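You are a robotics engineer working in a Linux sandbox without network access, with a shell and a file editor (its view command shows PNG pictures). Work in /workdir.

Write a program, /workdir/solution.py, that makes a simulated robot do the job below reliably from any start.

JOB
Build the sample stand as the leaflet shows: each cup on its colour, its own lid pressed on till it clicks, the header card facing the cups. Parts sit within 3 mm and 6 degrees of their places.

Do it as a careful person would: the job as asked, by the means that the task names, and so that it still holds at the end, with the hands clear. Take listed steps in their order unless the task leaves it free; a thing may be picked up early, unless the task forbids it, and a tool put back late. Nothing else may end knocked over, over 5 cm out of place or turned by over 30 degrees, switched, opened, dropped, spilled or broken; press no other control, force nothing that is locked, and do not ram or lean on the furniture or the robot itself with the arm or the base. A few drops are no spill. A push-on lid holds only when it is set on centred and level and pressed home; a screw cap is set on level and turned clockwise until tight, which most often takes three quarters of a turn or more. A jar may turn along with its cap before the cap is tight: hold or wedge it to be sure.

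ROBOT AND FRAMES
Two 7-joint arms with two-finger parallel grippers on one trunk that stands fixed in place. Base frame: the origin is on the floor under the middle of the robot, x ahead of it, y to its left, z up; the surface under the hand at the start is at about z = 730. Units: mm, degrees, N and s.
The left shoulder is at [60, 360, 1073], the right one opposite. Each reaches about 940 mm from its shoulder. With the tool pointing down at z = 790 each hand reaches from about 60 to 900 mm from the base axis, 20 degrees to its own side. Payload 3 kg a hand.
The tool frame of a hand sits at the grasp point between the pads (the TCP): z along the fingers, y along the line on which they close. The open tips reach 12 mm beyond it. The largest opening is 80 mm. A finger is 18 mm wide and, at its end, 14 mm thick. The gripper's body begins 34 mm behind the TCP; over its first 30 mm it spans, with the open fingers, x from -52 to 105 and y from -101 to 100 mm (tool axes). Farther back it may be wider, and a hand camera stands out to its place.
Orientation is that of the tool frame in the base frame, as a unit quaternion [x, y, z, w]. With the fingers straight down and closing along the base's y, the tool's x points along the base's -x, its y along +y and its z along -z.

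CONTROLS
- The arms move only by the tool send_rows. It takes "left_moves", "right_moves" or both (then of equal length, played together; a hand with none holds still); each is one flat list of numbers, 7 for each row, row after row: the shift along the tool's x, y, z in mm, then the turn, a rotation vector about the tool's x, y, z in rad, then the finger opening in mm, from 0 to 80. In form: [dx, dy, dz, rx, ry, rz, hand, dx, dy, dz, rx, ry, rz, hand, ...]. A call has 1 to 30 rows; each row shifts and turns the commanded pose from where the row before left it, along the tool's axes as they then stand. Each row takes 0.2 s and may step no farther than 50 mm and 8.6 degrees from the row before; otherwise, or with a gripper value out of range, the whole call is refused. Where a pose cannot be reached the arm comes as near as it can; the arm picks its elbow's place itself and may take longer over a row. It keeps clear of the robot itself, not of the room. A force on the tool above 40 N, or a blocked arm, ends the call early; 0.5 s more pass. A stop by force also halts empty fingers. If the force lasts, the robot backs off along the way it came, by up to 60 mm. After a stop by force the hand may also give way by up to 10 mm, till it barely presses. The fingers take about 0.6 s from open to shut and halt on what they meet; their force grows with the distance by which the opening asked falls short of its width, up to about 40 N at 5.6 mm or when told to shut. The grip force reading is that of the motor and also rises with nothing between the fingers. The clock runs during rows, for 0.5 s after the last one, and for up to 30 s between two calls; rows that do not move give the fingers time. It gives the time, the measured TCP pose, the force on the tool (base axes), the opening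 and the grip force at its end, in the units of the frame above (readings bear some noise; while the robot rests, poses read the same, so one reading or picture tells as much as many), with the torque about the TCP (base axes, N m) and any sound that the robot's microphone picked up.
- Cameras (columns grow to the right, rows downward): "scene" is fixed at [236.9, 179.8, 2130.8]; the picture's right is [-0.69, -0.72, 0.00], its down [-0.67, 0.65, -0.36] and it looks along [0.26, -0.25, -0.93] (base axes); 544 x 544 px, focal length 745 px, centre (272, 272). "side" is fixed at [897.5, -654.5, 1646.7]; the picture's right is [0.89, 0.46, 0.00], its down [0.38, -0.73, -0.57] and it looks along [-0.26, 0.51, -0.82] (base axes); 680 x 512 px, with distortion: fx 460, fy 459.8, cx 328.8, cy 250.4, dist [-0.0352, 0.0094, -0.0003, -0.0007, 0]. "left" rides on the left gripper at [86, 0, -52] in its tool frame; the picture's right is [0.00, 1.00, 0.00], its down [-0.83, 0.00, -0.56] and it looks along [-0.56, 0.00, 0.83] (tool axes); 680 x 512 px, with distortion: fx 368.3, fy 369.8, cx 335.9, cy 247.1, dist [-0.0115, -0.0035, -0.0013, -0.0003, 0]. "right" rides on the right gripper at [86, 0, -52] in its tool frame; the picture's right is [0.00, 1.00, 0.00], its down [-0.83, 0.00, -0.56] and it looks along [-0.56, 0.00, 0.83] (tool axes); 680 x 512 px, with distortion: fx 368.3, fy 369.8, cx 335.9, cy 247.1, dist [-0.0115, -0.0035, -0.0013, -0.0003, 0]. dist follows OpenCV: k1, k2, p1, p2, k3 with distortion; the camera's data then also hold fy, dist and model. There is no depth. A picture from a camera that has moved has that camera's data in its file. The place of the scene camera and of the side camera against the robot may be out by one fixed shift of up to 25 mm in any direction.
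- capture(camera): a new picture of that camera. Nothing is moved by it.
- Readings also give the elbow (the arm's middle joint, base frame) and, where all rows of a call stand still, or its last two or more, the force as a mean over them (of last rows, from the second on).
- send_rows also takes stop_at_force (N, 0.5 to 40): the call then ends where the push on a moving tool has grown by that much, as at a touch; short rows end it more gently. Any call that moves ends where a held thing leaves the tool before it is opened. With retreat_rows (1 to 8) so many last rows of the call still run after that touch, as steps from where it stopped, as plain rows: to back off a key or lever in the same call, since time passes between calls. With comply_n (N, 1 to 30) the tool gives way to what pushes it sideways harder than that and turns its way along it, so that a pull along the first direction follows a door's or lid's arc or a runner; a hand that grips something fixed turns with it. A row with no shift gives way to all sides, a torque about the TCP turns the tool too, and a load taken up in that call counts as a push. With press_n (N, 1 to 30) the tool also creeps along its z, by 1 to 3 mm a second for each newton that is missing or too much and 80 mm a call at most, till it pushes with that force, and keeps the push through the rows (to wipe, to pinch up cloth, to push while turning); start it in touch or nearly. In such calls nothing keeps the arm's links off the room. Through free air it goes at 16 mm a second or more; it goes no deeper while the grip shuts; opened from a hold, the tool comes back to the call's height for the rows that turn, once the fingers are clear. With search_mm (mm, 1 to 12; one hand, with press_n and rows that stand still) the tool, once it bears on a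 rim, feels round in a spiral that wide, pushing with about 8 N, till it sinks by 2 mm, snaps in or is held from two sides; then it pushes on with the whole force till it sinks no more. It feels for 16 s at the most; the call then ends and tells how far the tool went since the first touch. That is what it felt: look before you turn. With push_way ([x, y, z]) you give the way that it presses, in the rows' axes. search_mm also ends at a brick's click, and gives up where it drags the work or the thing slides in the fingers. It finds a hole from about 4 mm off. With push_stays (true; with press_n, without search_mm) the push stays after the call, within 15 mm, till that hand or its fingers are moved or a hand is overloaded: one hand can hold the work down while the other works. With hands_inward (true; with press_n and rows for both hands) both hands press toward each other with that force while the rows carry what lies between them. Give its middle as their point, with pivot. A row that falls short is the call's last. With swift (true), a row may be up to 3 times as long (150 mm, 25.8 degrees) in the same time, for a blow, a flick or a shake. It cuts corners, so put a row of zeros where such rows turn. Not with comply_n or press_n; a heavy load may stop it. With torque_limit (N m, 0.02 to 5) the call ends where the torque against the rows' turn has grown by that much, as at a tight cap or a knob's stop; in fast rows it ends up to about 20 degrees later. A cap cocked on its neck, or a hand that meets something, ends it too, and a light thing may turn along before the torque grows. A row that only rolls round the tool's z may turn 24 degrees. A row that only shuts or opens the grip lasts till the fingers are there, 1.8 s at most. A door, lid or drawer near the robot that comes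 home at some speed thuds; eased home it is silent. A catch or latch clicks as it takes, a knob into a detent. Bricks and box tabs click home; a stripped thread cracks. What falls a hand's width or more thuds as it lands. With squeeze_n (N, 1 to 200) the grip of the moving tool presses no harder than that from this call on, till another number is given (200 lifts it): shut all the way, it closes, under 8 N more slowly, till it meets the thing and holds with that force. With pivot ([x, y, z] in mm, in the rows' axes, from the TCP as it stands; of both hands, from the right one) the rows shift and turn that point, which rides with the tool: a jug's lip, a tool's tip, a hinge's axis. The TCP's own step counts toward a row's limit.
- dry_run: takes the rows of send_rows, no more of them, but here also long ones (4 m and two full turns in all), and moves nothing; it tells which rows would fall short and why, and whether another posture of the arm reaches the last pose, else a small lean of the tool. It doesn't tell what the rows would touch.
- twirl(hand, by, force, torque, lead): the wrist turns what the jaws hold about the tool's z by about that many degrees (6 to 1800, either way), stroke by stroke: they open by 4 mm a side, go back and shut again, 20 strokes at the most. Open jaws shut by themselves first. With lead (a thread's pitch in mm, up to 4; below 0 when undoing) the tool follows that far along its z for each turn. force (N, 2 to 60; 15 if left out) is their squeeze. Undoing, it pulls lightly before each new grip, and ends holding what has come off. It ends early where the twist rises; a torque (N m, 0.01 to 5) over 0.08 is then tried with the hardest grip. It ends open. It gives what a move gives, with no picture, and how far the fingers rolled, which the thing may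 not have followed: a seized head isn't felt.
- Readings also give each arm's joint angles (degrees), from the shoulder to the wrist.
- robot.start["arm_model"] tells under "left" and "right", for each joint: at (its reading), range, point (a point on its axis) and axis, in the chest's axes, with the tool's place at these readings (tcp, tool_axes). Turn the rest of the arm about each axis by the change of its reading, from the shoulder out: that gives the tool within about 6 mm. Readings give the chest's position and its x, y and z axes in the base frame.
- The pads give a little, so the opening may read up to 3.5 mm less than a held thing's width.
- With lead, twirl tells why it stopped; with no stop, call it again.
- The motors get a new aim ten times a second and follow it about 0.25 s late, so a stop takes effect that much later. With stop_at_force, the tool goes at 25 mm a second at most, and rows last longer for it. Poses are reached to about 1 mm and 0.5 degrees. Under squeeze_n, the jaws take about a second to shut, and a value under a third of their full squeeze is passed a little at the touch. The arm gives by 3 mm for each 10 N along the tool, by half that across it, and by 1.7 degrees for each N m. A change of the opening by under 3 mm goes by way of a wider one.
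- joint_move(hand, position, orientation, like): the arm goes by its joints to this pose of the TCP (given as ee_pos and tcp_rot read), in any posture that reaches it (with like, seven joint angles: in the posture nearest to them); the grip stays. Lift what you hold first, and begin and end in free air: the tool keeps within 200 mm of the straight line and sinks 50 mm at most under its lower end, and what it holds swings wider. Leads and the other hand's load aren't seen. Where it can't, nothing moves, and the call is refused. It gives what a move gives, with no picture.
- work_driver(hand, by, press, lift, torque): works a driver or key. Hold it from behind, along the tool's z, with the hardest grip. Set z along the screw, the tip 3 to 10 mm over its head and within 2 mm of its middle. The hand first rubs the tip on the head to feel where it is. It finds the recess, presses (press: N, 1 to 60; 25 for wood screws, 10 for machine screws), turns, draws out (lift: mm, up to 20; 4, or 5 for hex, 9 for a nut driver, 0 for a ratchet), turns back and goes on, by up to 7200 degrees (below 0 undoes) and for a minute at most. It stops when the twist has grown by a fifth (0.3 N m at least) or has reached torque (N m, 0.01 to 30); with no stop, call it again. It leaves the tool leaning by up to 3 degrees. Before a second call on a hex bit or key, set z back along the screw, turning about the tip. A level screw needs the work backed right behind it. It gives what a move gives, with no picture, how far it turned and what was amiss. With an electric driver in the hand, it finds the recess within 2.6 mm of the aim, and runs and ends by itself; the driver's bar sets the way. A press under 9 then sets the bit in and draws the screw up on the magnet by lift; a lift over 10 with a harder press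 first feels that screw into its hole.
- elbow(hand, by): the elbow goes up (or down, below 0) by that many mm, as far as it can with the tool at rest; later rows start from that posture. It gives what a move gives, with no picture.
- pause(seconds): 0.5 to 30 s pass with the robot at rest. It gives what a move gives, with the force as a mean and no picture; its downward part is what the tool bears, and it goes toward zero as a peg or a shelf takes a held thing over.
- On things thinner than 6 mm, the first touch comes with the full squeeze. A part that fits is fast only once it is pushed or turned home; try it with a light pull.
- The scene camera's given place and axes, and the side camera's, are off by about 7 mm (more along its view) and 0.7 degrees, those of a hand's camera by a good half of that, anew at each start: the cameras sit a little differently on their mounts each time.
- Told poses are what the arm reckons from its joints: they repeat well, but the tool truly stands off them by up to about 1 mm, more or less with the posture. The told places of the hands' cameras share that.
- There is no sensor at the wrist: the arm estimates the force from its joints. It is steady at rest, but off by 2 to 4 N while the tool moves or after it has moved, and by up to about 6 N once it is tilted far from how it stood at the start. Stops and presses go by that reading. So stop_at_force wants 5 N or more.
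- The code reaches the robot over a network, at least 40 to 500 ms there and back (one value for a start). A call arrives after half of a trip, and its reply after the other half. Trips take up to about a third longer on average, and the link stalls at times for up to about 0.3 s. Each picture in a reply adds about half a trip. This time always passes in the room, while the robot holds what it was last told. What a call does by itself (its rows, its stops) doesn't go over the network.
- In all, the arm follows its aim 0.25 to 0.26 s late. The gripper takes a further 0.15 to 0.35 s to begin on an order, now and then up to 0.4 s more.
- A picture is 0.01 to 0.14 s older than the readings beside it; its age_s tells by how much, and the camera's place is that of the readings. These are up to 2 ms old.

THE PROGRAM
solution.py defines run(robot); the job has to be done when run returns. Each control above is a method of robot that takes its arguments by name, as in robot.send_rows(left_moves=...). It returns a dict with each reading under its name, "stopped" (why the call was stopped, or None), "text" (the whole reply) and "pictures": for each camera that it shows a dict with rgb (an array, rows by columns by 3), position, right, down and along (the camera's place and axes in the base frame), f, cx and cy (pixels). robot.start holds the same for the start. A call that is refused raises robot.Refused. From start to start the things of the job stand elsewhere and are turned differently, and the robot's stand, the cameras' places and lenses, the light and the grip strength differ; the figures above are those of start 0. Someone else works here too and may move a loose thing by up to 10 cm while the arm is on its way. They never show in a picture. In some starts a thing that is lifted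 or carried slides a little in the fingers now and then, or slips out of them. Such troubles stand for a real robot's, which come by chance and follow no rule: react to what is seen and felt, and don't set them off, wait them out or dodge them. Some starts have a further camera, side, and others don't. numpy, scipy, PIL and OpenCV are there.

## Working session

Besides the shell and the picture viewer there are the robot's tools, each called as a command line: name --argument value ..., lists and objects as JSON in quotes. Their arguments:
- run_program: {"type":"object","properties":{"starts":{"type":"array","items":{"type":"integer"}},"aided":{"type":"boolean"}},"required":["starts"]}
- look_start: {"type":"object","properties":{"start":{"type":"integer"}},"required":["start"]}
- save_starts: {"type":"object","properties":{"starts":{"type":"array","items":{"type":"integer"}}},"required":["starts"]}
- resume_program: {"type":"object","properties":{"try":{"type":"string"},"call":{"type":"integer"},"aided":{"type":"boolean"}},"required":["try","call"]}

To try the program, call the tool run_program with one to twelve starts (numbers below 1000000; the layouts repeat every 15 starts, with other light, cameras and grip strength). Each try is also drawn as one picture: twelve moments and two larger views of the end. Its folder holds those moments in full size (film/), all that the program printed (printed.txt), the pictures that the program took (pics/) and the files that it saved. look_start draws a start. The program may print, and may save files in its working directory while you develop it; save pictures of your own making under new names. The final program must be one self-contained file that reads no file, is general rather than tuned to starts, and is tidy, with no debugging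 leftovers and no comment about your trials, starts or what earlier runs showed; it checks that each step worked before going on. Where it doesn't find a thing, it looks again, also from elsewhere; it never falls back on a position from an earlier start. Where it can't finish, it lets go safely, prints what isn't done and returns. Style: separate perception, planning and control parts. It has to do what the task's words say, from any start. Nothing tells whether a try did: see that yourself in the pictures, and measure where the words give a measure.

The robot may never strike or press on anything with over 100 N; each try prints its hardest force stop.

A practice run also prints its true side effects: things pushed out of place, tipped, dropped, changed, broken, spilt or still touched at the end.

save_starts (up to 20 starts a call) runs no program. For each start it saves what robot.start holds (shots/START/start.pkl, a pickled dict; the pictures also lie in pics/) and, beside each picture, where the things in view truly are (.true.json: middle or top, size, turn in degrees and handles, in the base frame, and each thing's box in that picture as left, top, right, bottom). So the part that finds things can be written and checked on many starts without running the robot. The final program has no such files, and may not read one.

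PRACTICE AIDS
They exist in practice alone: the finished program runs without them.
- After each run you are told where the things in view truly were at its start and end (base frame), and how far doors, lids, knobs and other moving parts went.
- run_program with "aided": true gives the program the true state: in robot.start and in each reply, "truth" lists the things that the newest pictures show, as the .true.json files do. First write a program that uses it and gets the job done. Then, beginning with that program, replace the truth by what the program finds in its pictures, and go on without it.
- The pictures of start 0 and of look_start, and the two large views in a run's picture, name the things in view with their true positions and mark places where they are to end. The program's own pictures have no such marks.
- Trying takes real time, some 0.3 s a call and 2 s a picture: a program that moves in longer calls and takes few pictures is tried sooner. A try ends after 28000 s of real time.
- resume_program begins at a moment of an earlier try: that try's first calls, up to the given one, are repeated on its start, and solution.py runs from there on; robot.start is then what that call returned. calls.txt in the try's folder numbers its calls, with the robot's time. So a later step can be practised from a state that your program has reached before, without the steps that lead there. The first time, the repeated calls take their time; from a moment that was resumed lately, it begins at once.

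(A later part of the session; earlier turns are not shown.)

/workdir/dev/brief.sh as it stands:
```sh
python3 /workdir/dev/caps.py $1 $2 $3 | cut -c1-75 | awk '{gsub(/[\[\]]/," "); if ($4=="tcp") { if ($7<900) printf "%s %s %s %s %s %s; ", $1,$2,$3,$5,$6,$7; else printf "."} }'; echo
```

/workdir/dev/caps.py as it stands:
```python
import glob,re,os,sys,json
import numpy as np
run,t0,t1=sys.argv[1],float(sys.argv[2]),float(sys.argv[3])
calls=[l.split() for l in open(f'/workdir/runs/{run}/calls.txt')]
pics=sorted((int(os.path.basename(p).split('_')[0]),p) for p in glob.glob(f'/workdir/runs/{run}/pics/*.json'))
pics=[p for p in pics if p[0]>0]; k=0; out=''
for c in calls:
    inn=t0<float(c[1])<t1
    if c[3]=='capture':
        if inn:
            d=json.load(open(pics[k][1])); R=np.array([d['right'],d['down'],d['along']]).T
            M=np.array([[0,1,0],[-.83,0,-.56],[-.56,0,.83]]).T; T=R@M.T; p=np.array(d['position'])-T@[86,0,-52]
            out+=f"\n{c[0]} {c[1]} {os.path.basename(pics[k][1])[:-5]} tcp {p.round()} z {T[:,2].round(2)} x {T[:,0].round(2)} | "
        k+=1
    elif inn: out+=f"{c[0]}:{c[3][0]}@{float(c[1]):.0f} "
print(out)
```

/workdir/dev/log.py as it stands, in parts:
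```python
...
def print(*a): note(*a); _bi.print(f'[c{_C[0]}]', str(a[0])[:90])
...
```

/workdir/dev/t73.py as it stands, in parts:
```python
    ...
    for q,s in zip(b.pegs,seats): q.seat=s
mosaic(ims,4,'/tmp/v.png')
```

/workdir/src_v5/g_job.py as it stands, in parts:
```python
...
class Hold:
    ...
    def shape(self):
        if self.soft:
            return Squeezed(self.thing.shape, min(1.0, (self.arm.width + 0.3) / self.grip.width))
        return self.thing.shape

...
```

run_program --starts '[59,60,61,62,63,64,65,66,67,68,69,70]'

```text
start 59: the program ran to its end; ended at 775 s after 488 calls; force stops 1, the hardest at 40 N; side effects: none; picture: runs/060_start59/film.png
truly, at the start (base frame, mm): sample stand base middle [607.0, -20.0, 741.0], turned -88.0 degrees; holed shelf middle [709.0, -30.0, 734.0], turned -89.0 degrees; wooden upright middle [812.0, -149.0, 758.0], turned -78.0 degrees; dark cross peg middle [666.0, 225.0, 734.0], turned 8.0 degrees; wooden upright middle [724.0, 228.0, 758.0], turned -21.0 degrees; dark cross peg middle [637.0, -323.0, 734.0], turned 65.0 degrees; header card middle [941.0, -252.0, 793.0], turned -120.0 degrees; yellow sample cup middle [577.0, 259.0, 751.0], turned 78.0 degrees; green sample cup middle [467.0, 293.0, 753.0], turned 177.0 degrees; red sample cup middle [689.0, 399.0, 755.0], turned 147.0 degrees; blue sample cup middle [512.0, 364.0, 758.0], turned 173.0 degrees; black sample cup middle [422.0, 186.0, 762.0], turned 26.0 degrees; yellow cup lid middle [406.0, -100.0, 737.0], turned 159.0 degrees; green cup lid middle [776.0, -290.0, 737.0], turned -14.0 degrees; red cup lid middle [466.0, 25.0, 737.0], turned 59.0 degrees; blue cup lid middle [843.0, -417.0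, 737.0], turned 97.0 degrees
truly, at the end (base frame, mm): sample stand base middle [607.0, -20.0, 741.0], turned -88.0 degrees; holed shelf middle [601.0, -19.0, 772.0], turned -88.0 degrees; wooden upright middle [605.0, -196.0, 768.0], turned -88.0 degrees; dark cross peg middle [595.0, 157.0, 781.0], turned 92.0 degrees; wooden upright middle [595.0, 156.0, 768.0], turned 92.0 degrees; dark cross peg middle [606.0, -195.0, 781.0], turned -88.0 degrees; header card middle [641.0, -19.0, 797.0], turned -89.0 degrees; yellow sample cup middle [597.0, 113.0, 773.0], turned 79.0 degrees; green sample cup middle [599.0, 55.0, 775.0], turned 59.0 degrees; red sample cup middle [600.0, -8.0, 777.0], turned 59.0 degrees; blue sample cup middle [602.0, -74.0, 780.0], turned -170.0 degrees; black sample cup middle [604.0, -144.0, 784.0], turned 59.0 degrees; yellow cup lid middle [597.0, 113.0, 797.0], turned -172.0 degrees; green cup lid middle [599.0, 55.0, 802.0], turned 47.0 degrees; red cup lid middle [600.0, -8.0, 805.0], turned -14.0 degrees; blue cup lid middle [602.0, -74.0, 811.0], turned 128.0 degrees
The stand is built.

start 60: the program ran to its end; ended at 755 s after 487 calls; force stops 0; side effects: none; picture: runs/060_start60/film.png
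truly, at the start (base frame, mm): sample stand base middle [596.0, -132.0, 741.0], turned -89.0 degrees; holed shelf middle [711.0, -126.0, 734.0], turned -90.0 degrees; wooden upright middle [776.0, 225.0, 758.0], turned -89.0 degrees; dark cross peg middle [715.0, -371.0, 734.0], turned 46.0 degrees; wooden upright middle [775.0, -176.0, 758.0], turned 3.0 degrees; dark cross peg middle [820.0, -378.0, 734.0], turned 66.0 degrees; header card middle [932.0, -378.0, 793.0], turned -103.0 degrees; yellow sample cup middle [669.0, 212.0, 751.0], turned 154.0 degrees; green sample cup middle [393.0, -62.0, 753.0], turned 42.0 degrees; red sample cup middle [411.0, 181.0, 755.0], turned 42.0 degrees; blue sample cup middle [506.0, 122.0, 758.0], turned 125.0 degrees; black sample cup middle [651.0, 117.0, 762.0], turned -179.0 degrees; yellow cup lid middle [433.0, -273.0, 737.0], turned 142.0 degrees; green cup lid middle [637.0, -462.0, 737.0], turned -15.0 degrees; red cup lid middle [483.0, -136.0, 737.0], turned -143.0 degrees; blue cup lid middle [720.0, -505.0, 737.0], turned -113.0 degrees
truly, at the end (base frame, mm): sample stand base middle [596.0, -132.0, 741.0], turned -89.0 degrees; holed shelf middle [588.0, -133.0, 772.0], turned -89.0 degrees; wooden upright middle [584.0, 44.0, 768.0], turned 91.0 degrees; dark cross peg middle [592.0, -308.0, 781.0], turned 91.0 degrees; wooden upright middle [592.0, -308.0, 768.0], turned 91.0 degrees; dark cross peg middle [584.0, 44.0, 781.0], turned -88.0 degrees; header card middle [630.0, -132.0, 797.0], turned -89.0 degrees; yellow sample cup middle [585.0, 0.0, 773.0], turned 136.0 degrees; green sample cup middle [587.0, -59.0, 775.0], turned -17.0 degrees; red sample cup middle [588.0, -121.0, 777.0],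 turned -16.0 degrees; blue sample cup middle [590.0, -188.0, 780.0], turned 97.0 degrees; black sample cup middle [591.0, -258.0, 784.0], turned 168.0 degrees; yellow cup lid middle [585.0, 0.0, 797.0], turned 161.0 degrees; green cup lid middle [587.0, -59.0, 802.0], turned -16.0 degrees; red cup lid middle [588.0, -121.0, 805.0], turned -97.0 degrees; blue cup lid middle [590.0, -188.0, 811.0], turned -81.0 degrees
The stand is built.

start 61: the program ran to its end; ended at 1282 s after 689 calls; force stops 0; side effects: none; picture: runs/060_start61/film.png
truly, at the start (base frame, mm): sample stand base middle [589.0, 65.0, 741.0], turned -90.0 degrees; holed shelf middle [686.0, 112.0, 734.0], turned -91.0 degrees; wooden upright middle [752.0, 366.0, 758.0], turned 84.0 degrees; dark cross peg middle [509.0, 130.0, 734.0], turned -22.0 degrees; wooden upright middle [761.0, 246.0, 758.0], turned -129.0 degrees; dark cross peg middle [699.0, -128.0, 734.0], turned -42.0 degrees; header card middle [777.0, -165.0, 793.0], turned -65.0 degrees; yellow sample cup middle [609.0, 385.0, 751.0], turned 52.0 degrees; green sample cup middle [469.0, 312.0, 753.0], turned -171.0 degrees; red sample cup middle [853.0, 389.0, 755.0], turned -37.0 degrees; blue sample cup middle [633.0, 499.0, 758.0], turned -6.0 degrees; black sample cup middle [354.0, 184.0, 762.0], turned -29.0 degrees; yellow cup lid middle [457.0, 40.0, 737.0], turned 128.0 degrees; green cup lid middle [885.0, -328.0, 737.0], turned 149.0 degrees; red cup lid middle [481.0, -199.0, 737.0], turned -158.0 degrees; blue cup lid middle [502.0, -338.0, 737.0], turned 143.0 degrees
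truly, at the end (base frame, mm): sample stand base middle [589.0, 65.0, 741.0], turned -90.0 degrees; holed shelf middle [582.0, 65.0, 772.0], turned -90.0 degrees; wooden upright middle [582.0, -111.0, 768.0], turned 90.0 degrees; dark cross peg middle [581.0, 241.0, 781.0], turned -90.0 degrees; wooden upright middle [582.0, 241.0, 768.0], turned -90.0 degrees; dark cross peg middle [582.0, -110.0, 781.0], turned 90.0 degrees; header card middle [623.0, 65.0, 797.0], turned -90.0 degrees; yellow sample cup middle [582.0, 197.0, 773.0], turned 21.0 degrees; green sample cup middle [582.0, 139.0, 775.0], turned -170.0 degrees; red sample cup middle [582.0, 76.0, 777.0], turned -51.0 degrees; blue sample cup middle [582.0, 10.0, 780.0], turned -21.0 degrees; black sample cup middle [582.0, -59.0, 784.0], turned -13.0 degrees; yellow cup lid middle [582.0, 197.0, 797.0], turned 84.0 degrees; green cup lid middle [582.0, 139.0, 802.0], turned -151.0 degrees; red cup lid middle [582.0, 76.0, 805.0], turned -128.0 degrees; blue cup lid middle [582.0, 10.0, 811.0], turned -172.0 degrees
Trouble: the peg is not where it was.
The stand is built.

start 62: the program ran to its end; ended at 1003 s after 633 calls; force stops 0; side effects: none; picture: runs/060_start62/film.png
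truly, at the start (base frame, mm): sample stand base middle [589.0, 65.0, 741.0], turned -90.0 degrees; holed shelf middle [697.0, 74.0, 734.0], turned -93.0 degrees; wooden upright middle [469.0, 208.0, 758.0], turned 114.0 degrees; dark cross peg middle [419.0, 80.0, 734.0], turned -69.0 degrees; wooden upright middle [756.0, 309.0, 758.0], turned 41.0 degrees; dark cross peg middle [516.0, -223.0, 734.0], turned -82.0 degrees; header card middle [816.0, -211.0, 793.0], turned -101.0 degrees; yellow sample cup middle [370.0, 185.0, 751.0], turned -3.0 degrees; green sample cup middle [679.0, 475.0, 753.0], turned -168.0 degrees; red sample cup middle [477.0, 428.0, 755.0], turned -26.0 degrees; blue sample cup middle [659.0, 347.0, 758.0], turned -58.0 degrees; black sample cup middle [853.0, 412.0, 762.0], turned 28.0 degrees; yellow cup lid middle [757.0, -310.0, 737.0], turned -84.0 degrees; green cup lid middle [602.0, -290.0, 737.0], turned -21.0 degrees; red cup lid middle [671.0, -193.0, 737.0], turned 73.0 degrees; blue cup lid middle [363.0, -53.0, 737.0], turned 76.0 degrees
truly, at the end (base frame, mm): sample stand base middle [589.0, 65.0, 741.0], turned -90.0 degrees; holed shelf middle [583.0, 65.0, 772.0], turned -90.0 degrees; wooden upright middle [582.0, 241.0, 768.0], turned -90.0 degrees; dark cross peg middle [582.0, 241.0, 781.0], turned 90.0 degrees; wooden upright middle [582.0, -110.0, 768.0], turned 90.0 degrees; dark cross peg middle [584.0, -110.0, 781.0], turned -90.0 degrees; header card middle [623.0, 66.0, 797.0], turned -90.0 degrees; yellow sample cup middle [583.0, 197.0, 773.0], turned 15.0 degrees; green sample cup middle [583.0, 139.0, 775.0], turned 162.0 degrees; red sample cup middle [583.0, 77.0, 777.0], turned -23.0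 degrees; blue sample cup middle [583.0, 10.0, 780.0], turned -57.0 degrees; black sample cup middle [583.0, -60.0, 784.0], turned 56.0 degrees; yellow cup lid middle [583.0, 197.0, 797.0], turned 23.0 degrees; green cup lid middle [583.0, 139.0, 802.0], turned 39.0 degrees; red cup lid middle [583.0, 77.0, 805.0], turned 104.0 degrees; blue cup lid middle [583.0, 10.0, 811.0], turned 75.0 degrees
Trouble: the black cup is not in the fingers as it was taken.
The stand is built.

start 63: the program ran to its end; ended at 1230 s after 775 calls; force stops 1, the hardest at 40 N; side effects: none; picture: runs/060_start63/film.png
truly, at the start (base frame, mm): sample stand base middle [452.0, -13.0, 741.0], turned 38.0 degrees; holed shelf middle [712.0, -85.0, 734.0], turned -90.0 degrees; wooden upright middle [572.0, 215.0, 758.0], turned 72.0 degrees; dark cross peg middle [650.0, -224.0, 734.0], turned -164.0 degrees; wooden upright middle [778.0, 227.0, 758.0], turned -130.0 degrees; dark cross peg middle [695.0, -332.0, 734.0], turned 6.0 degrees; header card middle [879.0, -358.0, 793.0], turned -120.0 degrees; yellow sample cup middle [866.0, 247.0, 751.0], turned 37.0 degrees; green sample cup middle [695.0, 166.0, 753.0], turned -137.0 degrees; red sample cup middle [788.0, 79.0, 755.0], turned -168.0 degrees; blue sample cup middle [661.0, 270.0, 758.0], turned 51.0 degrees; black sample cup middle [480.0, 228.0, 762.0], turned 129.0 degrees; yellow cup lid middle [454.0, -283.0, 737.0], turned 89.0 degrees; green cup lid middle [665.0, -462.0, 737.0], turned 79.0 degrees; red cup lid middle [512.0, -460.0, 737.0], turned 46.0 degrees; blue cup lid middle [767.0, -335.0, 737.0], turned -66.0 degrees
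truly, at the end (base frame, mm): sample stand base middle [452.0, -13.0, 741.0], turned 38.0 degrees; holed shelf middle [457.0, -18.0, 772.0], turned 38.0 degrees; wooden upright middle [318.0, -127.0, 768.0], turned -142.0 degrees; dark cross peg middle [318.0, -127.0, 781.0], turned -142.0 degrees; wooden upright middle [595.0, 91.0, 768.0], turned -142.0 degrees; dark cross peg middle [595.0, 91.0, 781.0], turned 38.0 degrees; header card middle [430.0, 14.0, 797.0], turned 38.0 degrees; yellow sample cup middle [353.0, -100.0, 773.0], turned 28.0 degrees; green sample cup middle [399.0, -63.0, 775.0], turned -128.0 degrees; red sample cup middle [449.0, -25.0, 777.0], turned 65.0 degrees; blue sample cup middle [501.0, 16.0, 780.0], turned -135.0 degrees; black sample cup middle [555.0, 59.0, 784.0], turned -45.0 degrees; yellow cup lid middle [353.0, -100.0, 797.0], turned 81.0 degrees; green cup lid middle [399.0, -63.0, 802.0], turned 177.0 degrees; red cup lid middle [449.0, -25.0, 805.0], turned -103.0 degrees; blue cup lid middle [501.0, 16.0, 811.0], turned -58.0 degrees
Trouble: the red lid is not in the fingers as it was taken.
Trouble: the card has not stayed in its place.
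The stand is built.

start 64: the program ran to its end; ended at 978 s after 597 calls; force stops 1, the hardest at 40 N; side effects: none; picture: runs/060_start64/film.png
truly, at the start (base frame, mm): sample stand base middle [554.0, -31.0, 741.0], turned -77.0 degrees; holed shelf middle [694.0, -24.0, 734.0], turned -89.0 degrees; wooden upright middle [775.0, 190.0, 758.0], turned 165.0 degrees; dark cross peg middle [924.0, -240.0, 734.0], turned -70.0 degrees; wooden upright middle [769.0, 56.0, 758.0], turned -55.0 degrees; dark cross peg middle [915.0, -295.0, 734.0], turned 114.0 degrees; header card middle [834.0, -326.0, 793.0], turned -99.0 degrees; yellow sample cup middle [659.0, 331.0, 751.0], turned -125.0 degrees; green sample cup middle [507.0, 230.0, 753.0], turned 137.0 degrees; red sample cup middle [773.0, 330.0, 755.0], turned -23.0 degrees; blue sample cup middle [657.0, 254.0, 758.0], turned -7.0 degrees; black sample cup middle [376.0, 185.0, 762.0], turned -126.0 degrees; yellow cup lid middle [519.0, -290.0, 737.0], turned -89.0 degrees; green cup lid middle [585.0, -410.0, 737.0], turned -19.0 degrees; red cup lid middle [618.0, -302.0, 737.0], turned 36.0 degrees; blue cup lid middle [790.0, -86.0, 737.0], turned -1.0 degrees
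truly, at the end (base frame, mm): sample stand base middle [554.0, -31.0, 741.0], turned -77.0 degrees; holed shelf middle [547.0, -32.0, 772.0], turned -77.0 degrees; wooden upright middle [508.0, 140.0, 768.0], turned 103.0 degrees; dark cross peg middle [584.0, -205.0, 781.0], turned -77.0 degrees; wooden upright middle [585.0, -204.0, 768.0], turned -77.0 degrees; dark cross peg middle [507.0, 139.0, 781.0], turned -77.0 degrees; header card middle [587.0, -24.0, 797.0], turned -77.0 degrees; red sample cup middle [544.0, -22.0, 777.0], turned -55.0 degrees; blue sample cup middle [559.0, -87.0, 780.0], turned -26.0 degrees; black sample cup middle [575.0, -154.0, 784.0], turned -113.0 degrees; yellow cup lid middle [517.0, 97.0, 797.0], turned -58.0 degrees; green cup lid middle [530.0, 40.0, 802.0], turned 168.0 degrees; red cup lid middle [544.0, -22.0, 805.0], turned 35.0 degrees; blue cup lid middle [559.0, -87.0, 811.0], turned -35.0 degrees; black cup lid middle [575.0, -154.0, 819.0], turned -42.0 degrees; carousel plate middle [662.0, -565.0, 765.0], turned -90.0 degrees
The stand is built.

start 65: the program ran to its end; ended at 1055 s after 675 calls; force stops 0; side effects: none; picture: runs/060_start65/film.png
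truly, at the start (base frame, mm): sample stand base middle [603.0, 19.0, 741.0], turned -91.0 degrees; holed shelf middle [705.0, 13.0, 734.0], turned -89.0 degrees; wooden upright middle [775.0, 345.0, 758.0], turned 107.0 degrees; dark cross peg middle [794.0, -192.0, 734.0], turned 18.0 degrees; wooden upright middle [787.0, 21.0, 758.0], turned 45.0 degrees; dark cross peg middle [654.0, -387.0, 734.0], turned 118.0 degrees; header card middle [875.0, -288.0, 793.0], turned -85.0 degrees; yellow sample cup middle [585.0, 323.0, 751.0], turned -81.0 degrees; green sample cup middle [480.0, 307.0, 753.0], turned -15.0 degrees; red sample cup middle [856.0, 362.0, 755.0], turned -179.0 degrees; blue sample cup middle [666.0, 352.0, 758.0], turned 110.0 degrees; black sample cup middle [504.0, 162.0, 762.0], turned -11.0 degrees; yellow cup lid middle [493.0, -217.0, 737.0], turned -29.0 degrees; green cup lid middle [466.0, -320.0, 737.0], turned -105.0 degrees; red cup lid middle [651.0, -228.0, 737.0], turned 86.0 degrees; blue cup lid middle [748.0, -305.0, 737.0], turned -146.0 degrees
truly, at the end (base frame, mm): sample stand base middle [603.0, 19.0, 741.0], turned -91.0 degrees; holed shelf middle [596.0, 20.0, 772.0], turned -91.0 degrees; wooden upright middle [598.0, 196.0, 768.0], turned 89.0 degrees; dark cross peg middle [593.0, -156.0, 781.0], turned -91.0 degrees; wooden upright middle [593.0, -156.0, 768.0], turned 89.0 degrees; dark cross peg middle [598.0, 196.0, 781.0], turned -91.0 degrees; header card middle [637.0, 18.0, 797.0], turned -91.0 degrees; yellow sample cup middle [598.0, 153.0, 773.0], turned -50.0 degrees; green sample cup middle [597.0, 95.0, 775.0], turned 1.0 degrees; red sample cup middle [596.0, 32.0, 777.0], turned -180.0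 degrees; blue sample cup middle [596.0, -35.0, 780.0], turned 81.0 degrees; black sample cup middle [595.0, -104.0, 784.0], turned -10.0 degrees; yellow cup lid middle [598.0, 153.0, 797.0], turned -12.0 degrees; green cup lid middle [597.0, 95.0, 802.0], turned -17.0 degrees; red cup lid middle [596.0, 32.0, 805.0], turned 115.0 degrees; blue cup lid middle [596.0, -35.0, 811.0], turned -115.0 degrees
Trouble: the black cup is not where it was.
The stand is built.

start 66: the program ran to its end; ended at 1240 s after 662 calls; force stops 0; side effects: none; picture: runs/060_start66/film.png
truly, at the start (base frame, mm): sample stand base middle [586.0, -40.0, 741.0], turned -91.0 degrees; holed shelf middle [712.0, -35.0, 734.0], turned -90.0 degrees; wooden upright middle [703.0, 219.0, 758.0], turned -178.0 degrees; dark cross peg middle [928.0, -304.0, 734.0], turned -31.0 degrees; wooden upright middle [776.0, 47.0, 758.0], turned 177.0 degrees; dark cross peg middle [681.0, -385.0, 734.0], turned 124.0 degrees; header card middle [829.0, -329.0, 793.0], turned -81.0 degrees; yellow sample cup middle [796.0, 199.0, 751.0], turned 168.0 degrees; green sample cup middle [643.0, 223.0, 753.0], turned 88.0 degrees; red sample cup middle [664.0, 333.0, 755.0], turned -150.0 degrees; blue sample cup middle [424.0, 168.0, 758.0], turned 15.0 degrees; black sample cup middle [549.0, 277.0, 762.0], turned 77.0 degrees; yellow cup lid middle [455.0, 0.0, 737.0], turned -48.0 degrees; green cup lid middle [633.0, -306.0, 737.0], turned -91.0 degrees; red cup lid middle [789.0, -39.0, 737.0], turned -168.0 degrees; blue cup lid middle [533.0, -310.0, 737.0], turned -109.0 degrees
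truly, at the end (base frame, mm): sample stand base middle [586.0, -40.0, 741.0], turned -91.0 degrees; holed shelf middle [578.0, -40.0, 772.0], turned -90.0 degrees; wooden upright middle [580.0, 137.0, 768.0], turned 89.0 degrees; dark cross peg middle [578.0, 137.0, 781.0], turned 90.0 degrees; wooden upright middle [577.0, -216.0, 768.0], turned 89.0 degrees; dark cross peg middle [576.0, -216.0, 781.0], turned -90.0 degrees; header card middle [710.0, -282.0, 793.0], turned -111.0 degrees; yellow sample cup middle [579.0, 92.0, 773.0], turned 108.0 degrees; green sample cup middle [579.0, 35.0, 775.0], turned 73.0 degrees; red sample cup middle [574.0, -27.0, 793.0], turned 92.0 degrees; blue sample cup middle [424.0, 168.0, 758.0], turned 15.0 degrees; black sample cup middle [549.0, 277.0, 762.0], turned 77.0 degrees; yellow cup lid middle [455.0, 0.0, 737.0], turned -48.0 degrees; green cup lid middle [633.0, -306.0, 737.0], turned -91.0 degrees; red cup lid middle [789.0, -39.0, 737.0], turned -168.0 degrees; blue cup lid middle [533.0, -310.0, 737.0], turned -109.0 degrees
Trouble: the red cup is not in the fingers as it was taken.
Trouble: no hand can take the red cup to its place.
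Trouble: no hand can take the red cup to its place.
Trouble: no hand can take the red cup to its place.
Trouble: no hand can take the red cup to its place.
Trouble: no hand can take the red cup to its place.
Not in place: card, red cup, blue cup, black cup, yellow lid, green lid, red lid, blue lid, black lid.

start 67: the program ran to its end; ended at 1678 s after 810 calls; force stops 0; side effects: none; picture: runs/060_start67/film.png
truly, at the start (base frame, mm): sample stand base middle [493.0, 10.0, 741.0], turned 94.0 degrees; holed shelf middle [712.0, 65.0, 734.0], turned -90.0 degrees; wooden upright middle [785.0, 124.0, 758.0], turned -97.0 degrees; dark cross peg middle [913.0, -151.0, 734.0], turned 39.0 degrees; wooden upright middle [681.0, 302.0, 758.0], turned 117.0 degrees; dark cross peg middle [659.0, -83.0, 734.0], turned -2.0 degrees; header card middle [833.0, -168.0, 793.0], turned -80.0 degrees; yellow sample cup middle [789.0, 298.0, 751.0], turned -36.0 degrees; green sample cup middle [473.0, 335.0, 753.0], turned 88.0 degrees; red sample cup middle [776.0, 394.0, 755.0], turned 33.0 degrees; blue sample cup middle [394.0, 431.0, 758.0], turned -97.0 degrees; black sample cup middle [627.0, 380.0, 762.0], turned 109.0 degrees; yellow cup lid middle [433.0, -366.0, 737.0], turned -44.0 degrees; green cup lid middle [372.0, -133.0, 737.0], turned 19.0 degrees; red cup lid middle [720.0, -194.0, 737.0], turned -85.0 degrees; blue cup lid middle [607.0, 140.0, 737.0], turned -66.0 degrees
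truly, at the end (base frame, mm): sample stand base middle [493.0, 10.0, 741.0], turned 94.0 degrees; holed shelf middle [501.0, 10.0, 772.0], turned 94.0 degrees; wooden upright middle [488.0, 186.0, 768.0], turned 94.0 degrees; dark cross peg middle [512.0, -166.0, 781.0], turned -86.0 degrees; wooden upright middle [513.0, -165.0, 768.0], turned 94.0 degrees; dark cross peg middle [489.0, 186.0, 781.0], turned -86.0 degrees; header card middle [459.0, 8.0, 797.0], turned 94.0 degrees; yellow sample cup middle [510.0, -121.0, 773.0], turned -106.0 degrees; green sample cup middle [505.0, -64.0, 775.0], turned 62.0 degrees; red sample cup middle [501.0, -1.0, 777.0], turned -10.0 degrees; blue sample cup middle [497.0, 65.0, 780.0], turned -137.0 degrees; black sample cup middle [492.0, 135.0, 784.0], turned 55.0 degrees; yellow cup lid middle [510.0, -121.0, 797.0], turned 20.0 degrees; green cup lid middle [505.0, -64.0, 802.0], turned 39.0 degrees; red cup lid middle [501.0, -1.0, 805.0], turned -47.0 degrees; blue cup lid middle [497.0, 65.0, 811.0], turned -16.0 degrees
Trouble: the peg is not where it was.
Trouble: the peg is not in the fingers as it was taken.
The stand is built.

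start 68: the program ran to its end; ended at 1359 s after 807 calls; force stops 0; side effects: none; picture: runs/060_start68/film.png
truly, at the start (base frame, mm): sample stand base middle [589.0, 15.0, 741.0], turned -90.0 degrees; holed shelf middle [703.0, -22.0, 734.0], turned -90.0 degrees; wooden upright middle [781.0, 161.0, 758.0], turned -78.0 degrees; dark cross peg middle [782.0, 91.0, 734.0], turned -96.0 degrees; wooden upright middle [658.0, 367.0, 758.0], turned 100.0 degrees; dark cross peg middle [778.0, -195.0, 734.0], turned 178.0 degrees; header card middle [881.0, -260.0, 793.0], turned -85.0 degrees; yellow sample cup middle [645.0, 269.0, 751.0], turned -175.0 degrees; green sample cup middle [431.0, -6.0, 753.0], turned 155.0 degrees; red sample cup middle [863.0, 345.0, 755.0], turned -24.0 degrees; blue sample cup middle [462.0, 263.0, 758.0], turned -75.0 degrees; black sample cup middle [545.0, 422.0, 762.0], turned -43.0 degrees; yellow cup lid middle [459.0, -282.0, 737.0], turned -125.0 degrees; green cup lid middle [747.0, -324.0, 737.0], turned 67.0 degrees; red cup lid middle [428.0, -196.0, 737.0], turned -117.0 degrees; blue cup lid middle [630.0, -346.0, 737.0], turned 89.0 degrees
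truly, at the end (base frame, mm): sample stand base middle [589.0, 15.0, 741.0], turned -90.0 degrees; holed shelf middle [582.0, 15.0, 772.0], turned -90.0 degrees; wooden upright middle [582.0, 191.0, 768.0], turned -90.0 degrees; dark cross peg middle [581.0, 191.0, 781.0], turned 90.0 degrees; wooden upright middle [582.0, -161.0, 768.0], turned -90.0 degrees; dark cross peg middle [583.0, -160.0, 781.0], turned -90.0 degrees; header card middle [623.0, 16.0, 797.0], turned -90.0 degrees; yellow sample cup middle [582.0, 147.0, 773.0], turned -174.0 degrees; green sample cup middle [582.0, 89.0, 775.0], turned -172.0 degrees; red sample cup middle [582.0, 26.0, 777.0], turned -69.0 degrees; blue sample cup middle [582.0, -40.0, 780.0], turned -120.0 degrees; black sample cup middle [583.0, -110.0, 784.0], turned -88.0 degrees; yellow cup lid middle [582.0, 147.0, 797.0], turned -99.0 degrees; green cup lid middle [582.0, 89.0, 802.0], turned 156.0 degrees; red cup lid middle [582.0, 26.0, 805.0], turned -72.0 degrees; blue cup lid middle [582.0, -40.0, 811.0], turned 91.0 degrees
Trouble: the red cup is not in the fingers as it was taken.
Trouble: the black lid is not in the fingers as it was taken.
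Trouble: the card has not stayed in its place.
The stand is built.

start 69: the program ran to its end; ended at 1309 s after 835 calls; force stops 0; side effects: none; picture: runs/060_start69/film.png
truly, at the start (base frame, mm): sample stand base middle [612.0, 61.0, 741.0], turned -92.0 degrees; holed shelf middle [712.0, 65.0, 734.0], turned -90.0 degrees; wooden upright middle [780.0, 113.0, 758.0], turned -146.0 degrees; dark cross peg middle [726.0, -176.0, 734.0], turned -179.0 degrees; wooden upright middle [507.0, 161.0, 758.0], turned 85.0 degrees; dark cross peg middle [501.0, -48.0, 734.0], turned -118.0 degrees; header card middle [842.0, -241.0, 793.0], turned -88.0 degrees; yellow sample cup middle [803.0, 436.0, 751.0], turned -156.0 degrees; green sample cup middle [500.0, 275.0, 753.0], turned 36.0 degrees; red sample cup middle [787.0, 329.0, 755.0], turned -24.0 degrees; blue sample cup middle [599.0, 397.0, 758.0], turned -74.0 degrees; black sample cup middle [695.0, 333.0, 762.0], turned 125.0 degrees; yellow cup lid middle [474.0, -139.0, 737.0], turned 72.0 degrees; green cup lid middle [489.0, -276.0, 737.0], turned -99.0 degrees; red cup lid middle [633.0, -203.0, 737.0], turned 83.0 degrees; blue cup lid middle [737.0, -265.0, 737.0], turned 53.0 degrees
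truly, at the end (base frame, mm): sample stand base middle [613.0, 61.0, 741.0], turned -92.0 degrees; holed shelf middle [606.0, 62.0, 772.0], turned -92.0 degrees; wooden upright middle [598.0, -115.0, 768.0], turned 88.0 degrees; dark cross peg middle [611.0, 237.0, 781.0], turned 88.0 degrees; wooden upright middle [612.0, 237.0, 768.0], turned 88.0 degrees; dark cross peg middle [598.0, -114.0, 781.0], turned 88.0 degrees; header card middle [647.0, 59.0, 797.0], turned -92.0 degrees; yellow sample cup middle [610.0, 194.0, 773.0], turned -174.0 degrees; green sample cup middle [609.0, 136.0, 775.0], turned 17.0 degrees; red sample cup middle [606.0, 73.0, 777.0], turned -74.0 degrees; blue sample cup middle [604.0, 7.0, 780.0], turned -105.0 degrees; black sample cup middle [600.0, -62.0, 784.0], turned 92.0 degrees; yellow cup lid middle [610.0, 194.0, 797.0], turned 114.0 degrees; green cup lid middle [609.0, 136.0, 802.0], turned -36.0 degrees; red cup lid middle [606.0, 73.0, 805.0], turned 4.0 degrees; blue cup lid middle [604.0, 7.0, 811.0], turned 124.0 degrees
Trouble: the upright is not in the fingers as it was taken.
Trouble: the card has slid in the fingers.
Trouble: the card has slid in the fingers.
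Trouble: the card does not go into its place.
Trouble: the card has slid in the fingers.
The stand is built.

start 70: the program ran to its end; ended at 870 s after 477 calls; force stops 0; side effects: none; picture: runs/060_start70/film.png
truly, at the start (base frame, mm): sample stand base middle [503.0, 31.0, 741.0], turned 99.0 degrees; holed shelf middle [661.0, 22.0, 734.0], turned -90.0 degrees; wooden upright middle [671.0, 348.0, 758.0], turned -161.0 degrees; dark cross peg middle [765.0, 143.0, 734.0], turned -83.0 degrees; wooden upright middle [770.0, -107.0, 758.0], turned 2.0 degrees; dark cross peg middle [571.0, -206.0, 734.0], turned -105.0 degrees; header card middle [868.0, -230.0, 793.0], turned -88.0 degrees; yellow sample cup middle [708.0, 429.0, 751.0], turned 56.0 degrees; green sample cup middle [593.0, 421.0, 753.0], turned -105.0 degrees; red sample cup middle [763.0, 296.0, 755.0], turned -167.0 degrees; blue sample cup middle [845.0, 445.0, 758.0], turned -100.0 degrees; black sample cup middle [596.0, 306.0, 762.0], turned -6.0 degrees; yellow cup lid middle [399.0, -222.0, 737.0], turned -90.0 degrees; green cup lid middle [586.0, -305.0, 737.0], turned 70.0 degrees; red cup lid middle [757.0, -280.0, 737.0], turned 106.0 degrees; blue cup lid middle [770.0, -197.0, 737.0], turned 89.0 degrees
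truly, at the end (base frame, mm): sample stand base middle [503.0, 31.0, 741.0], turned 99.0 degrees; holed shelf middle [510.0, 32.0, 772.0], turned 99.0 degrees; wooden upright middle [482.0, 206.0, 768.0], turned 99.0 degrees; dark cross peg middle [483.0, 206.0, 781.0], turned -81.0 degrees; wooden upright middle [538.0, -142.0, 768.0], turned 99.0 degrees; dark cross peg middle [539.0, -142.0, 781.0], turned -81.0 degrees; header card middle [469.0, 26.0, 797.0], turned 99.0 degrees; yellow sample cup middle [531.0, -99.0, 773.0], turned 3.0 degrees; green sample cup middle [522.0, -41.0, 775.0], turned -156.0 degrees; red sample cup middle [512.0, 21.0, 777.0], turned 110.0 degrees; blue sample cup middle [501.0, 87.0, 780.0], turned -151.0 degrees; black sample cup middle [490.0, 155.0, 784.0], turned -72.0 degrees; yellow cup lid middle [531.0, -99.0, 797.0], turned -109.0 degrees; green cup lid middle [522.0, -41.0, 802.0], turned -146.0 degrees; red cup lid middle [512.0, 21.0, 805.0], turned 176.0 degrees; blue cup lid middle [501.0, 87.0, 811.0], turned -155.0 degrees
The stand is built.
```

```bash
cd /workdir; ls runs/060_start66 | head; cat > /tmp/chk.py <<'EOF'
import numpy as np
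# base x,y,yaw; shelf; uprights; pegs; card; cups (y,g,r,b,k)
D={59:((607,-20,-88),(601,-19),[(605,-196),(595,156)],[(595,157),(606,-195)],(641,-19),[(597,113),(599,55),(600,-8),(602,-74),(604,-144)]),
60:((596,-132,-89),(588,-133),[(584,44),(592,-308)],[(592,-308),(584,44)],(630,-132),[(585,0),(587,-59),(588,-121),(590,-188),(591,-258)]),
61:((589,65,-90),(582,65),[(582,-111),(582,241)],[(581,241),(582,-110)],(623,65),[(582,197),(582,139),(582,76),(582,10),(582,-59)]),
62:((589,65,-90),(583,65),[(582,241),(582,-110)],[(582,241),(584,-110)],(623,66),[(583,197),(583,139),(583,77),(583,10),(583,-60)]),
63:((452,-13,38),(457,-18),[(318,-127),(595,91)],[(318,-127),(595,91)],(430,14),[(353,-100),(399,-63),(449,-25),(501,16),(555,59)]),
64:((554,-31,-77),(547,-32),[(508,140),(585,-204)],[(584,-205),(507,139)],(587,-24),[(517,97),(530,40),(544,-22),(559,-87),(575,-154)]),
65:((603,19,-91),(596,20),[(598,196),(593,-156)],[(593,-156),(598,196)],(637,18),[(598,153),(597,95),(596,32),(596,-35),(595,-104)]),
67:((493,10,94),(501,10),[(488,186),(513,-165)],[(512,-166),(489,186)],(459,8),[(510,-121),(505,-64),(501,-1),(497,65),(492,135)]),
68:((589,15,-90),(582,15),[(582,191),(582,-161)],[(581,191),(583,-160)],(623,16),[(582,147),(582,89),(582,26),(582,-40),(583,-110)]),
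69:((613,61,-92),(606,62),[(598,-115),(612,237)],[(611,237),(598,-114)],(647,59),[(610,194),(609,136),(606,73),(604,7),(600,-62)]),
70:((503,31,99),(510,32),[(482,206),(538,-142)],[(483,206),(539,-142)],(469,26),[(531,-99),(522,-41),(512,21),(501,87),(490,155)])}
for s,((x,y,a),sh,up,pg,cd,cu) in D.items():
    best=None
    for da in np.arange(-.5,.51,.05):
        c,n=np.cos(np.radians(a+da)),np.sin(np.radians(a+da)); L=lambda p:np.array([c*(p[0]-x)+n*(p[1]-y),-n*(p[0]-x)+c*(p[1]-y)])
        e={'shelf':np.linalg.norm(L(sh)-[0,-7]),'up':max(np.hypot(abs(L(p)[0])-176,L(p)[1]+7) for p in up),'peg':max(np.hypot(abs(L(p)[0])-176,L(p)[1]+7) for p in pg),'card':np.linalg.norm(L(cd)-[0,34.1]),'cup':max(np.linalg.norm(L(p)-[d,-7]) for p,d in zip(cu,(-132,-74,-11,55,125)))}
        if best is None or e['up']<best['up']: best=e
    print(s,{k:round(float(v),1) for k,v in best.items()})
EOF
python3 /tmp/chk.py; python3 - <<'EOF'
import cv2,glob,numpy as np
ims=[]
for s in range(59,71):
    im=cv2.imread(sorted(glob.glob(f'/workdir/runs/060_start{s}/film/*.png'))[-1]); h,w=im.shape[:2]
    im=im[int(h*.2):int(h*.72),int(w*.25):int(w*.85)]; im=cv2.resize(im,(420,364),interpolation=cv2.INTER_CUBIC); cv2.putText(im,str(s),(5,25),0,.8,(0,255,255),2); ims.append(im)
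cv2.imwrite('/tmp/v.png',np.vstack([np.hstack(ims[i:i+4]) for i in range(0,12,4)]))
EOF
```

```text
calls.txt
film
film.png
pics
printed.txt
solution.py
59 {'shelf': 1.6, 'up': 0.3, 'peg': 1.6, 'card': 0.1, 'cup': 1.6}
60 {'shelf': 1.3, 'up': 1.0, 'peg': 1.0, 'card': 0.8, 'cup': 1.2}
61 {'shelf': 0.0, 'up': 0.0, 'peg': 1.0, 'card': 0.1, 'cup': 1.0}
62 {'shelf': 1.0, 'up': 1.0, 'peg': 2.2, 'card': 1.0, 'cup': 1.4}
63 {'shelf': 0.8, 'up': 0.7, 'peg': 0.7, 'card': 0.9, 'cup': 1.6}
64 {'shelf': 0.6, 'up': 1.0, 'peg': 2.0, 'card': 0.6, 'cup': 1.4}
65 {'shelf': 0.9, 'up': 1.0, 'peg': 1.0, 'card': 0.5, 'cup': 2.0}
67 {'shelf': 1.1, 'up': 0.6, 'peg': 1.4, 'card': 0.4, 'cup': 1.0}
68 {'shelf': 0.0, 'up': 0.0, 'peg': 1.4, 'card': 1.0, 'cup': 1.0}
69 {'shelf': 0.7, 'up': 1.1, 'peg': 2.1, 'card': 0.6, 'cup': 1.9}
70 {'shelf': 0.1, 'up': 0.4, 'peg': 1.2, 'card': 0.5, 'cup': 0.8}
```

View /tmp/v.png

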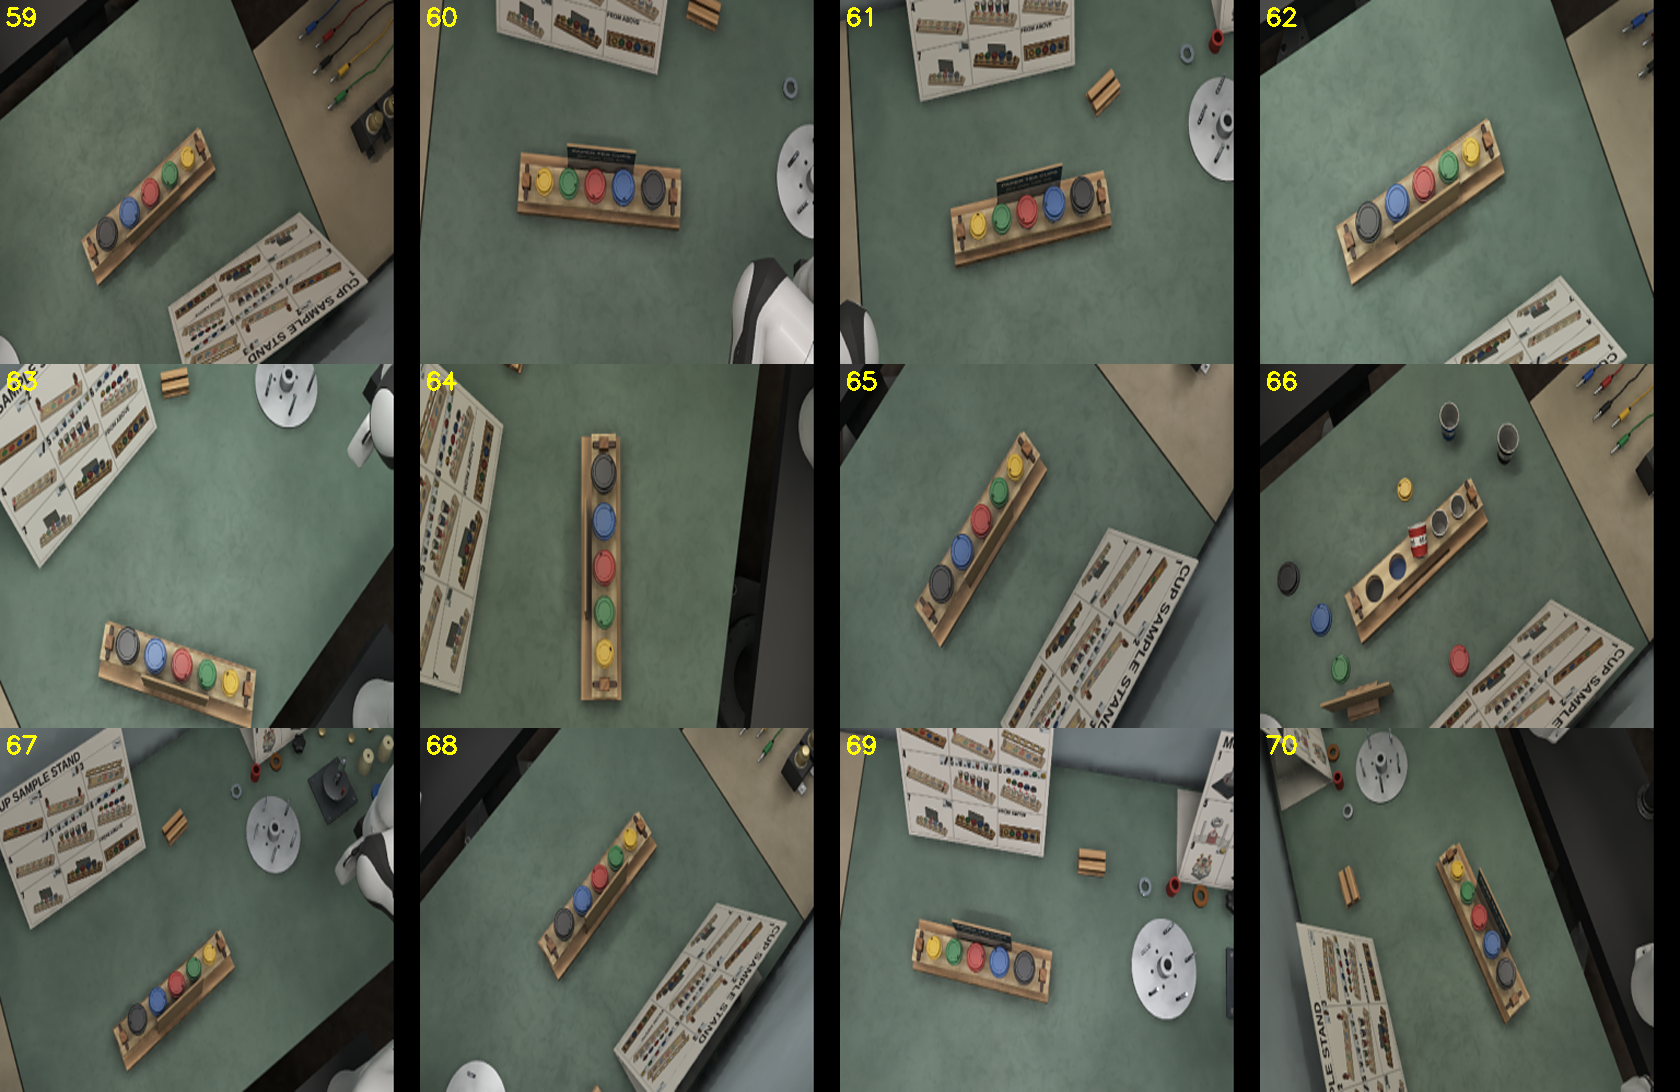

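```bash
cd /workdir; bash dev/brief.sh 060_start66 0 760 | sed 's/\.\.\.\.\.\.\.\.\.\.\.\.\.\./\n/g' | sed -n 2p | tr ';' '\n' | tail -9; bash dev/brief.sh 060_start69 900 9999 | sed 's/\.\.\.\.\.\.\.*/\n--/g' | tr ';' '\n' | tail -48 | tr '\n' ';'
```

```text
 318 546.1 356_left 579. -29. 832.
 320 549.3 358_left 579. -29. 832.
 322 552.5 360_left 579. -29. 832.
 324 555.8 362_left 579. -29. 832.
 331 571.6 370_left 580. -2. 893.
 336 581.8 375_right 555. -28. 894.
 339 585.9 378_right 573. -52. 895.
 342 590.1 382_right 600. -40. 896.
 
.....605 940.1 653_right 703. -96. 843.; 615 953.2 663_right 703. -97. 839.; 620 963.6 668_left 729. -59. 895.; 623 967.4 671_left 704. -41. 895.; 626 971.0 674_left 680. -60. 895.; 629 974.7 678_left 692. -87. 894.; ;--656 1026.7 706_right 703. -63. 845.; 659 1029.8 709_right 654. 45. 861.; 667 1040.2 717_right 646. 47. 843.; 671 1044.3 721_right 653. 47. 860.; 677 1052.5 727_right 646. 46. 846.; 681 1057.1 731_right 653. 47. 860.; 686 1064.3 736_right 647. 46. 846.; 690 1068.7 740_right 654. 47. 859.; 699 1079.9 749_right 645. 47. 843.; 703 1084.4 754_right 653. 47. 859.; 708 1091.7 759_right 646. 47. 842.; 712 1095.8 763_right 653. 47. 859.; 716 1102.3 767_right 647. 48. 842.; 727 1119.8 778_right 724. 29. 839.; 733 1133.1 784_left 671. 53. 895.; 736 1136.7 787_left 658. 82. 895.; 739 1141.5 791_left 621. 60. 894.; 742 1145.2 794_left 640. 36. 895.; ;--769 1196.5 821_right 706. -65. 844.; 779 1209.8 832_right 706. -74. 838.; 784 1220.8 837_left 732. -37. 894.; 787 1224.4 840_left 707. -18. 895.; 790 1228.0 843_left 683. -36. 895.; 793 1231.6 846_left 695. -65. 895.; ;--820 1284.2 874_right 705. -66. 844.; 823 1287.1 877_right 655. 44. 863.; 827 1293.4 881_right 645. 43. 834.; 831 1299.1 885_right 645. 43. 894.; ;
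```

```bash
cd /workdir; bash dev/brief.sh 060_start66 480 550 ; bash dev/brief.sh 060_start69 880 945; python3 - <<'EOF'
import cv2,glob,numpy as np
ims=[]
for run,n in (('060_start66',356),('060_start66',370),('060_start66',375),('060_start66',382),('060_start69',653),('060_start69',663),('060_start69',706),('060_start69',709),('060_start69',717),('060_start69',749),('060_start69',821),('060_start69',874)):
    im=cv2.imread(glob.glob(f'runs/{run}/pics/{n:03d}_*.png')[0]); cv2.putText(im,str(n),(5,25),0,.8,(0,255,255),2); ims.append(im)
m=np.vstack([np.hstack(ims[i:i+4]) for i in range(0,12,4)]); cv2.imwrite('/tmp/v.png',cv2.resize(m,None,fx=.6,fy=.6,interpolation=cv2.INTER_AREA))
EOF
```

```text
282 488.9 318_left 643. 223. 782.; 285 494.0 321_left 689. 64. 789.; 288 497.4 324_left 580. 35. 832.; 293 505.5 330_left 579. 35. 790.; 296 511.6 333_left 579. 35. 804.; 299 514.8 336_left 579. 35. 850.; 303 521.3 340_left 665. 334. 831.; 310 531.4 348_left 665. 333. 785.; 313 538.7 351_left 699. -0. 790.; 316 542.6 354_left 579. -29. 832.; 318 546.1 356_left 579. -29. 832.; 320 549.3 358_left 579. -29. 832.; 
576 888.8 623_right 763. -270. 838.; .......605 940.1 653_right 703. -96. 843.; 
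```

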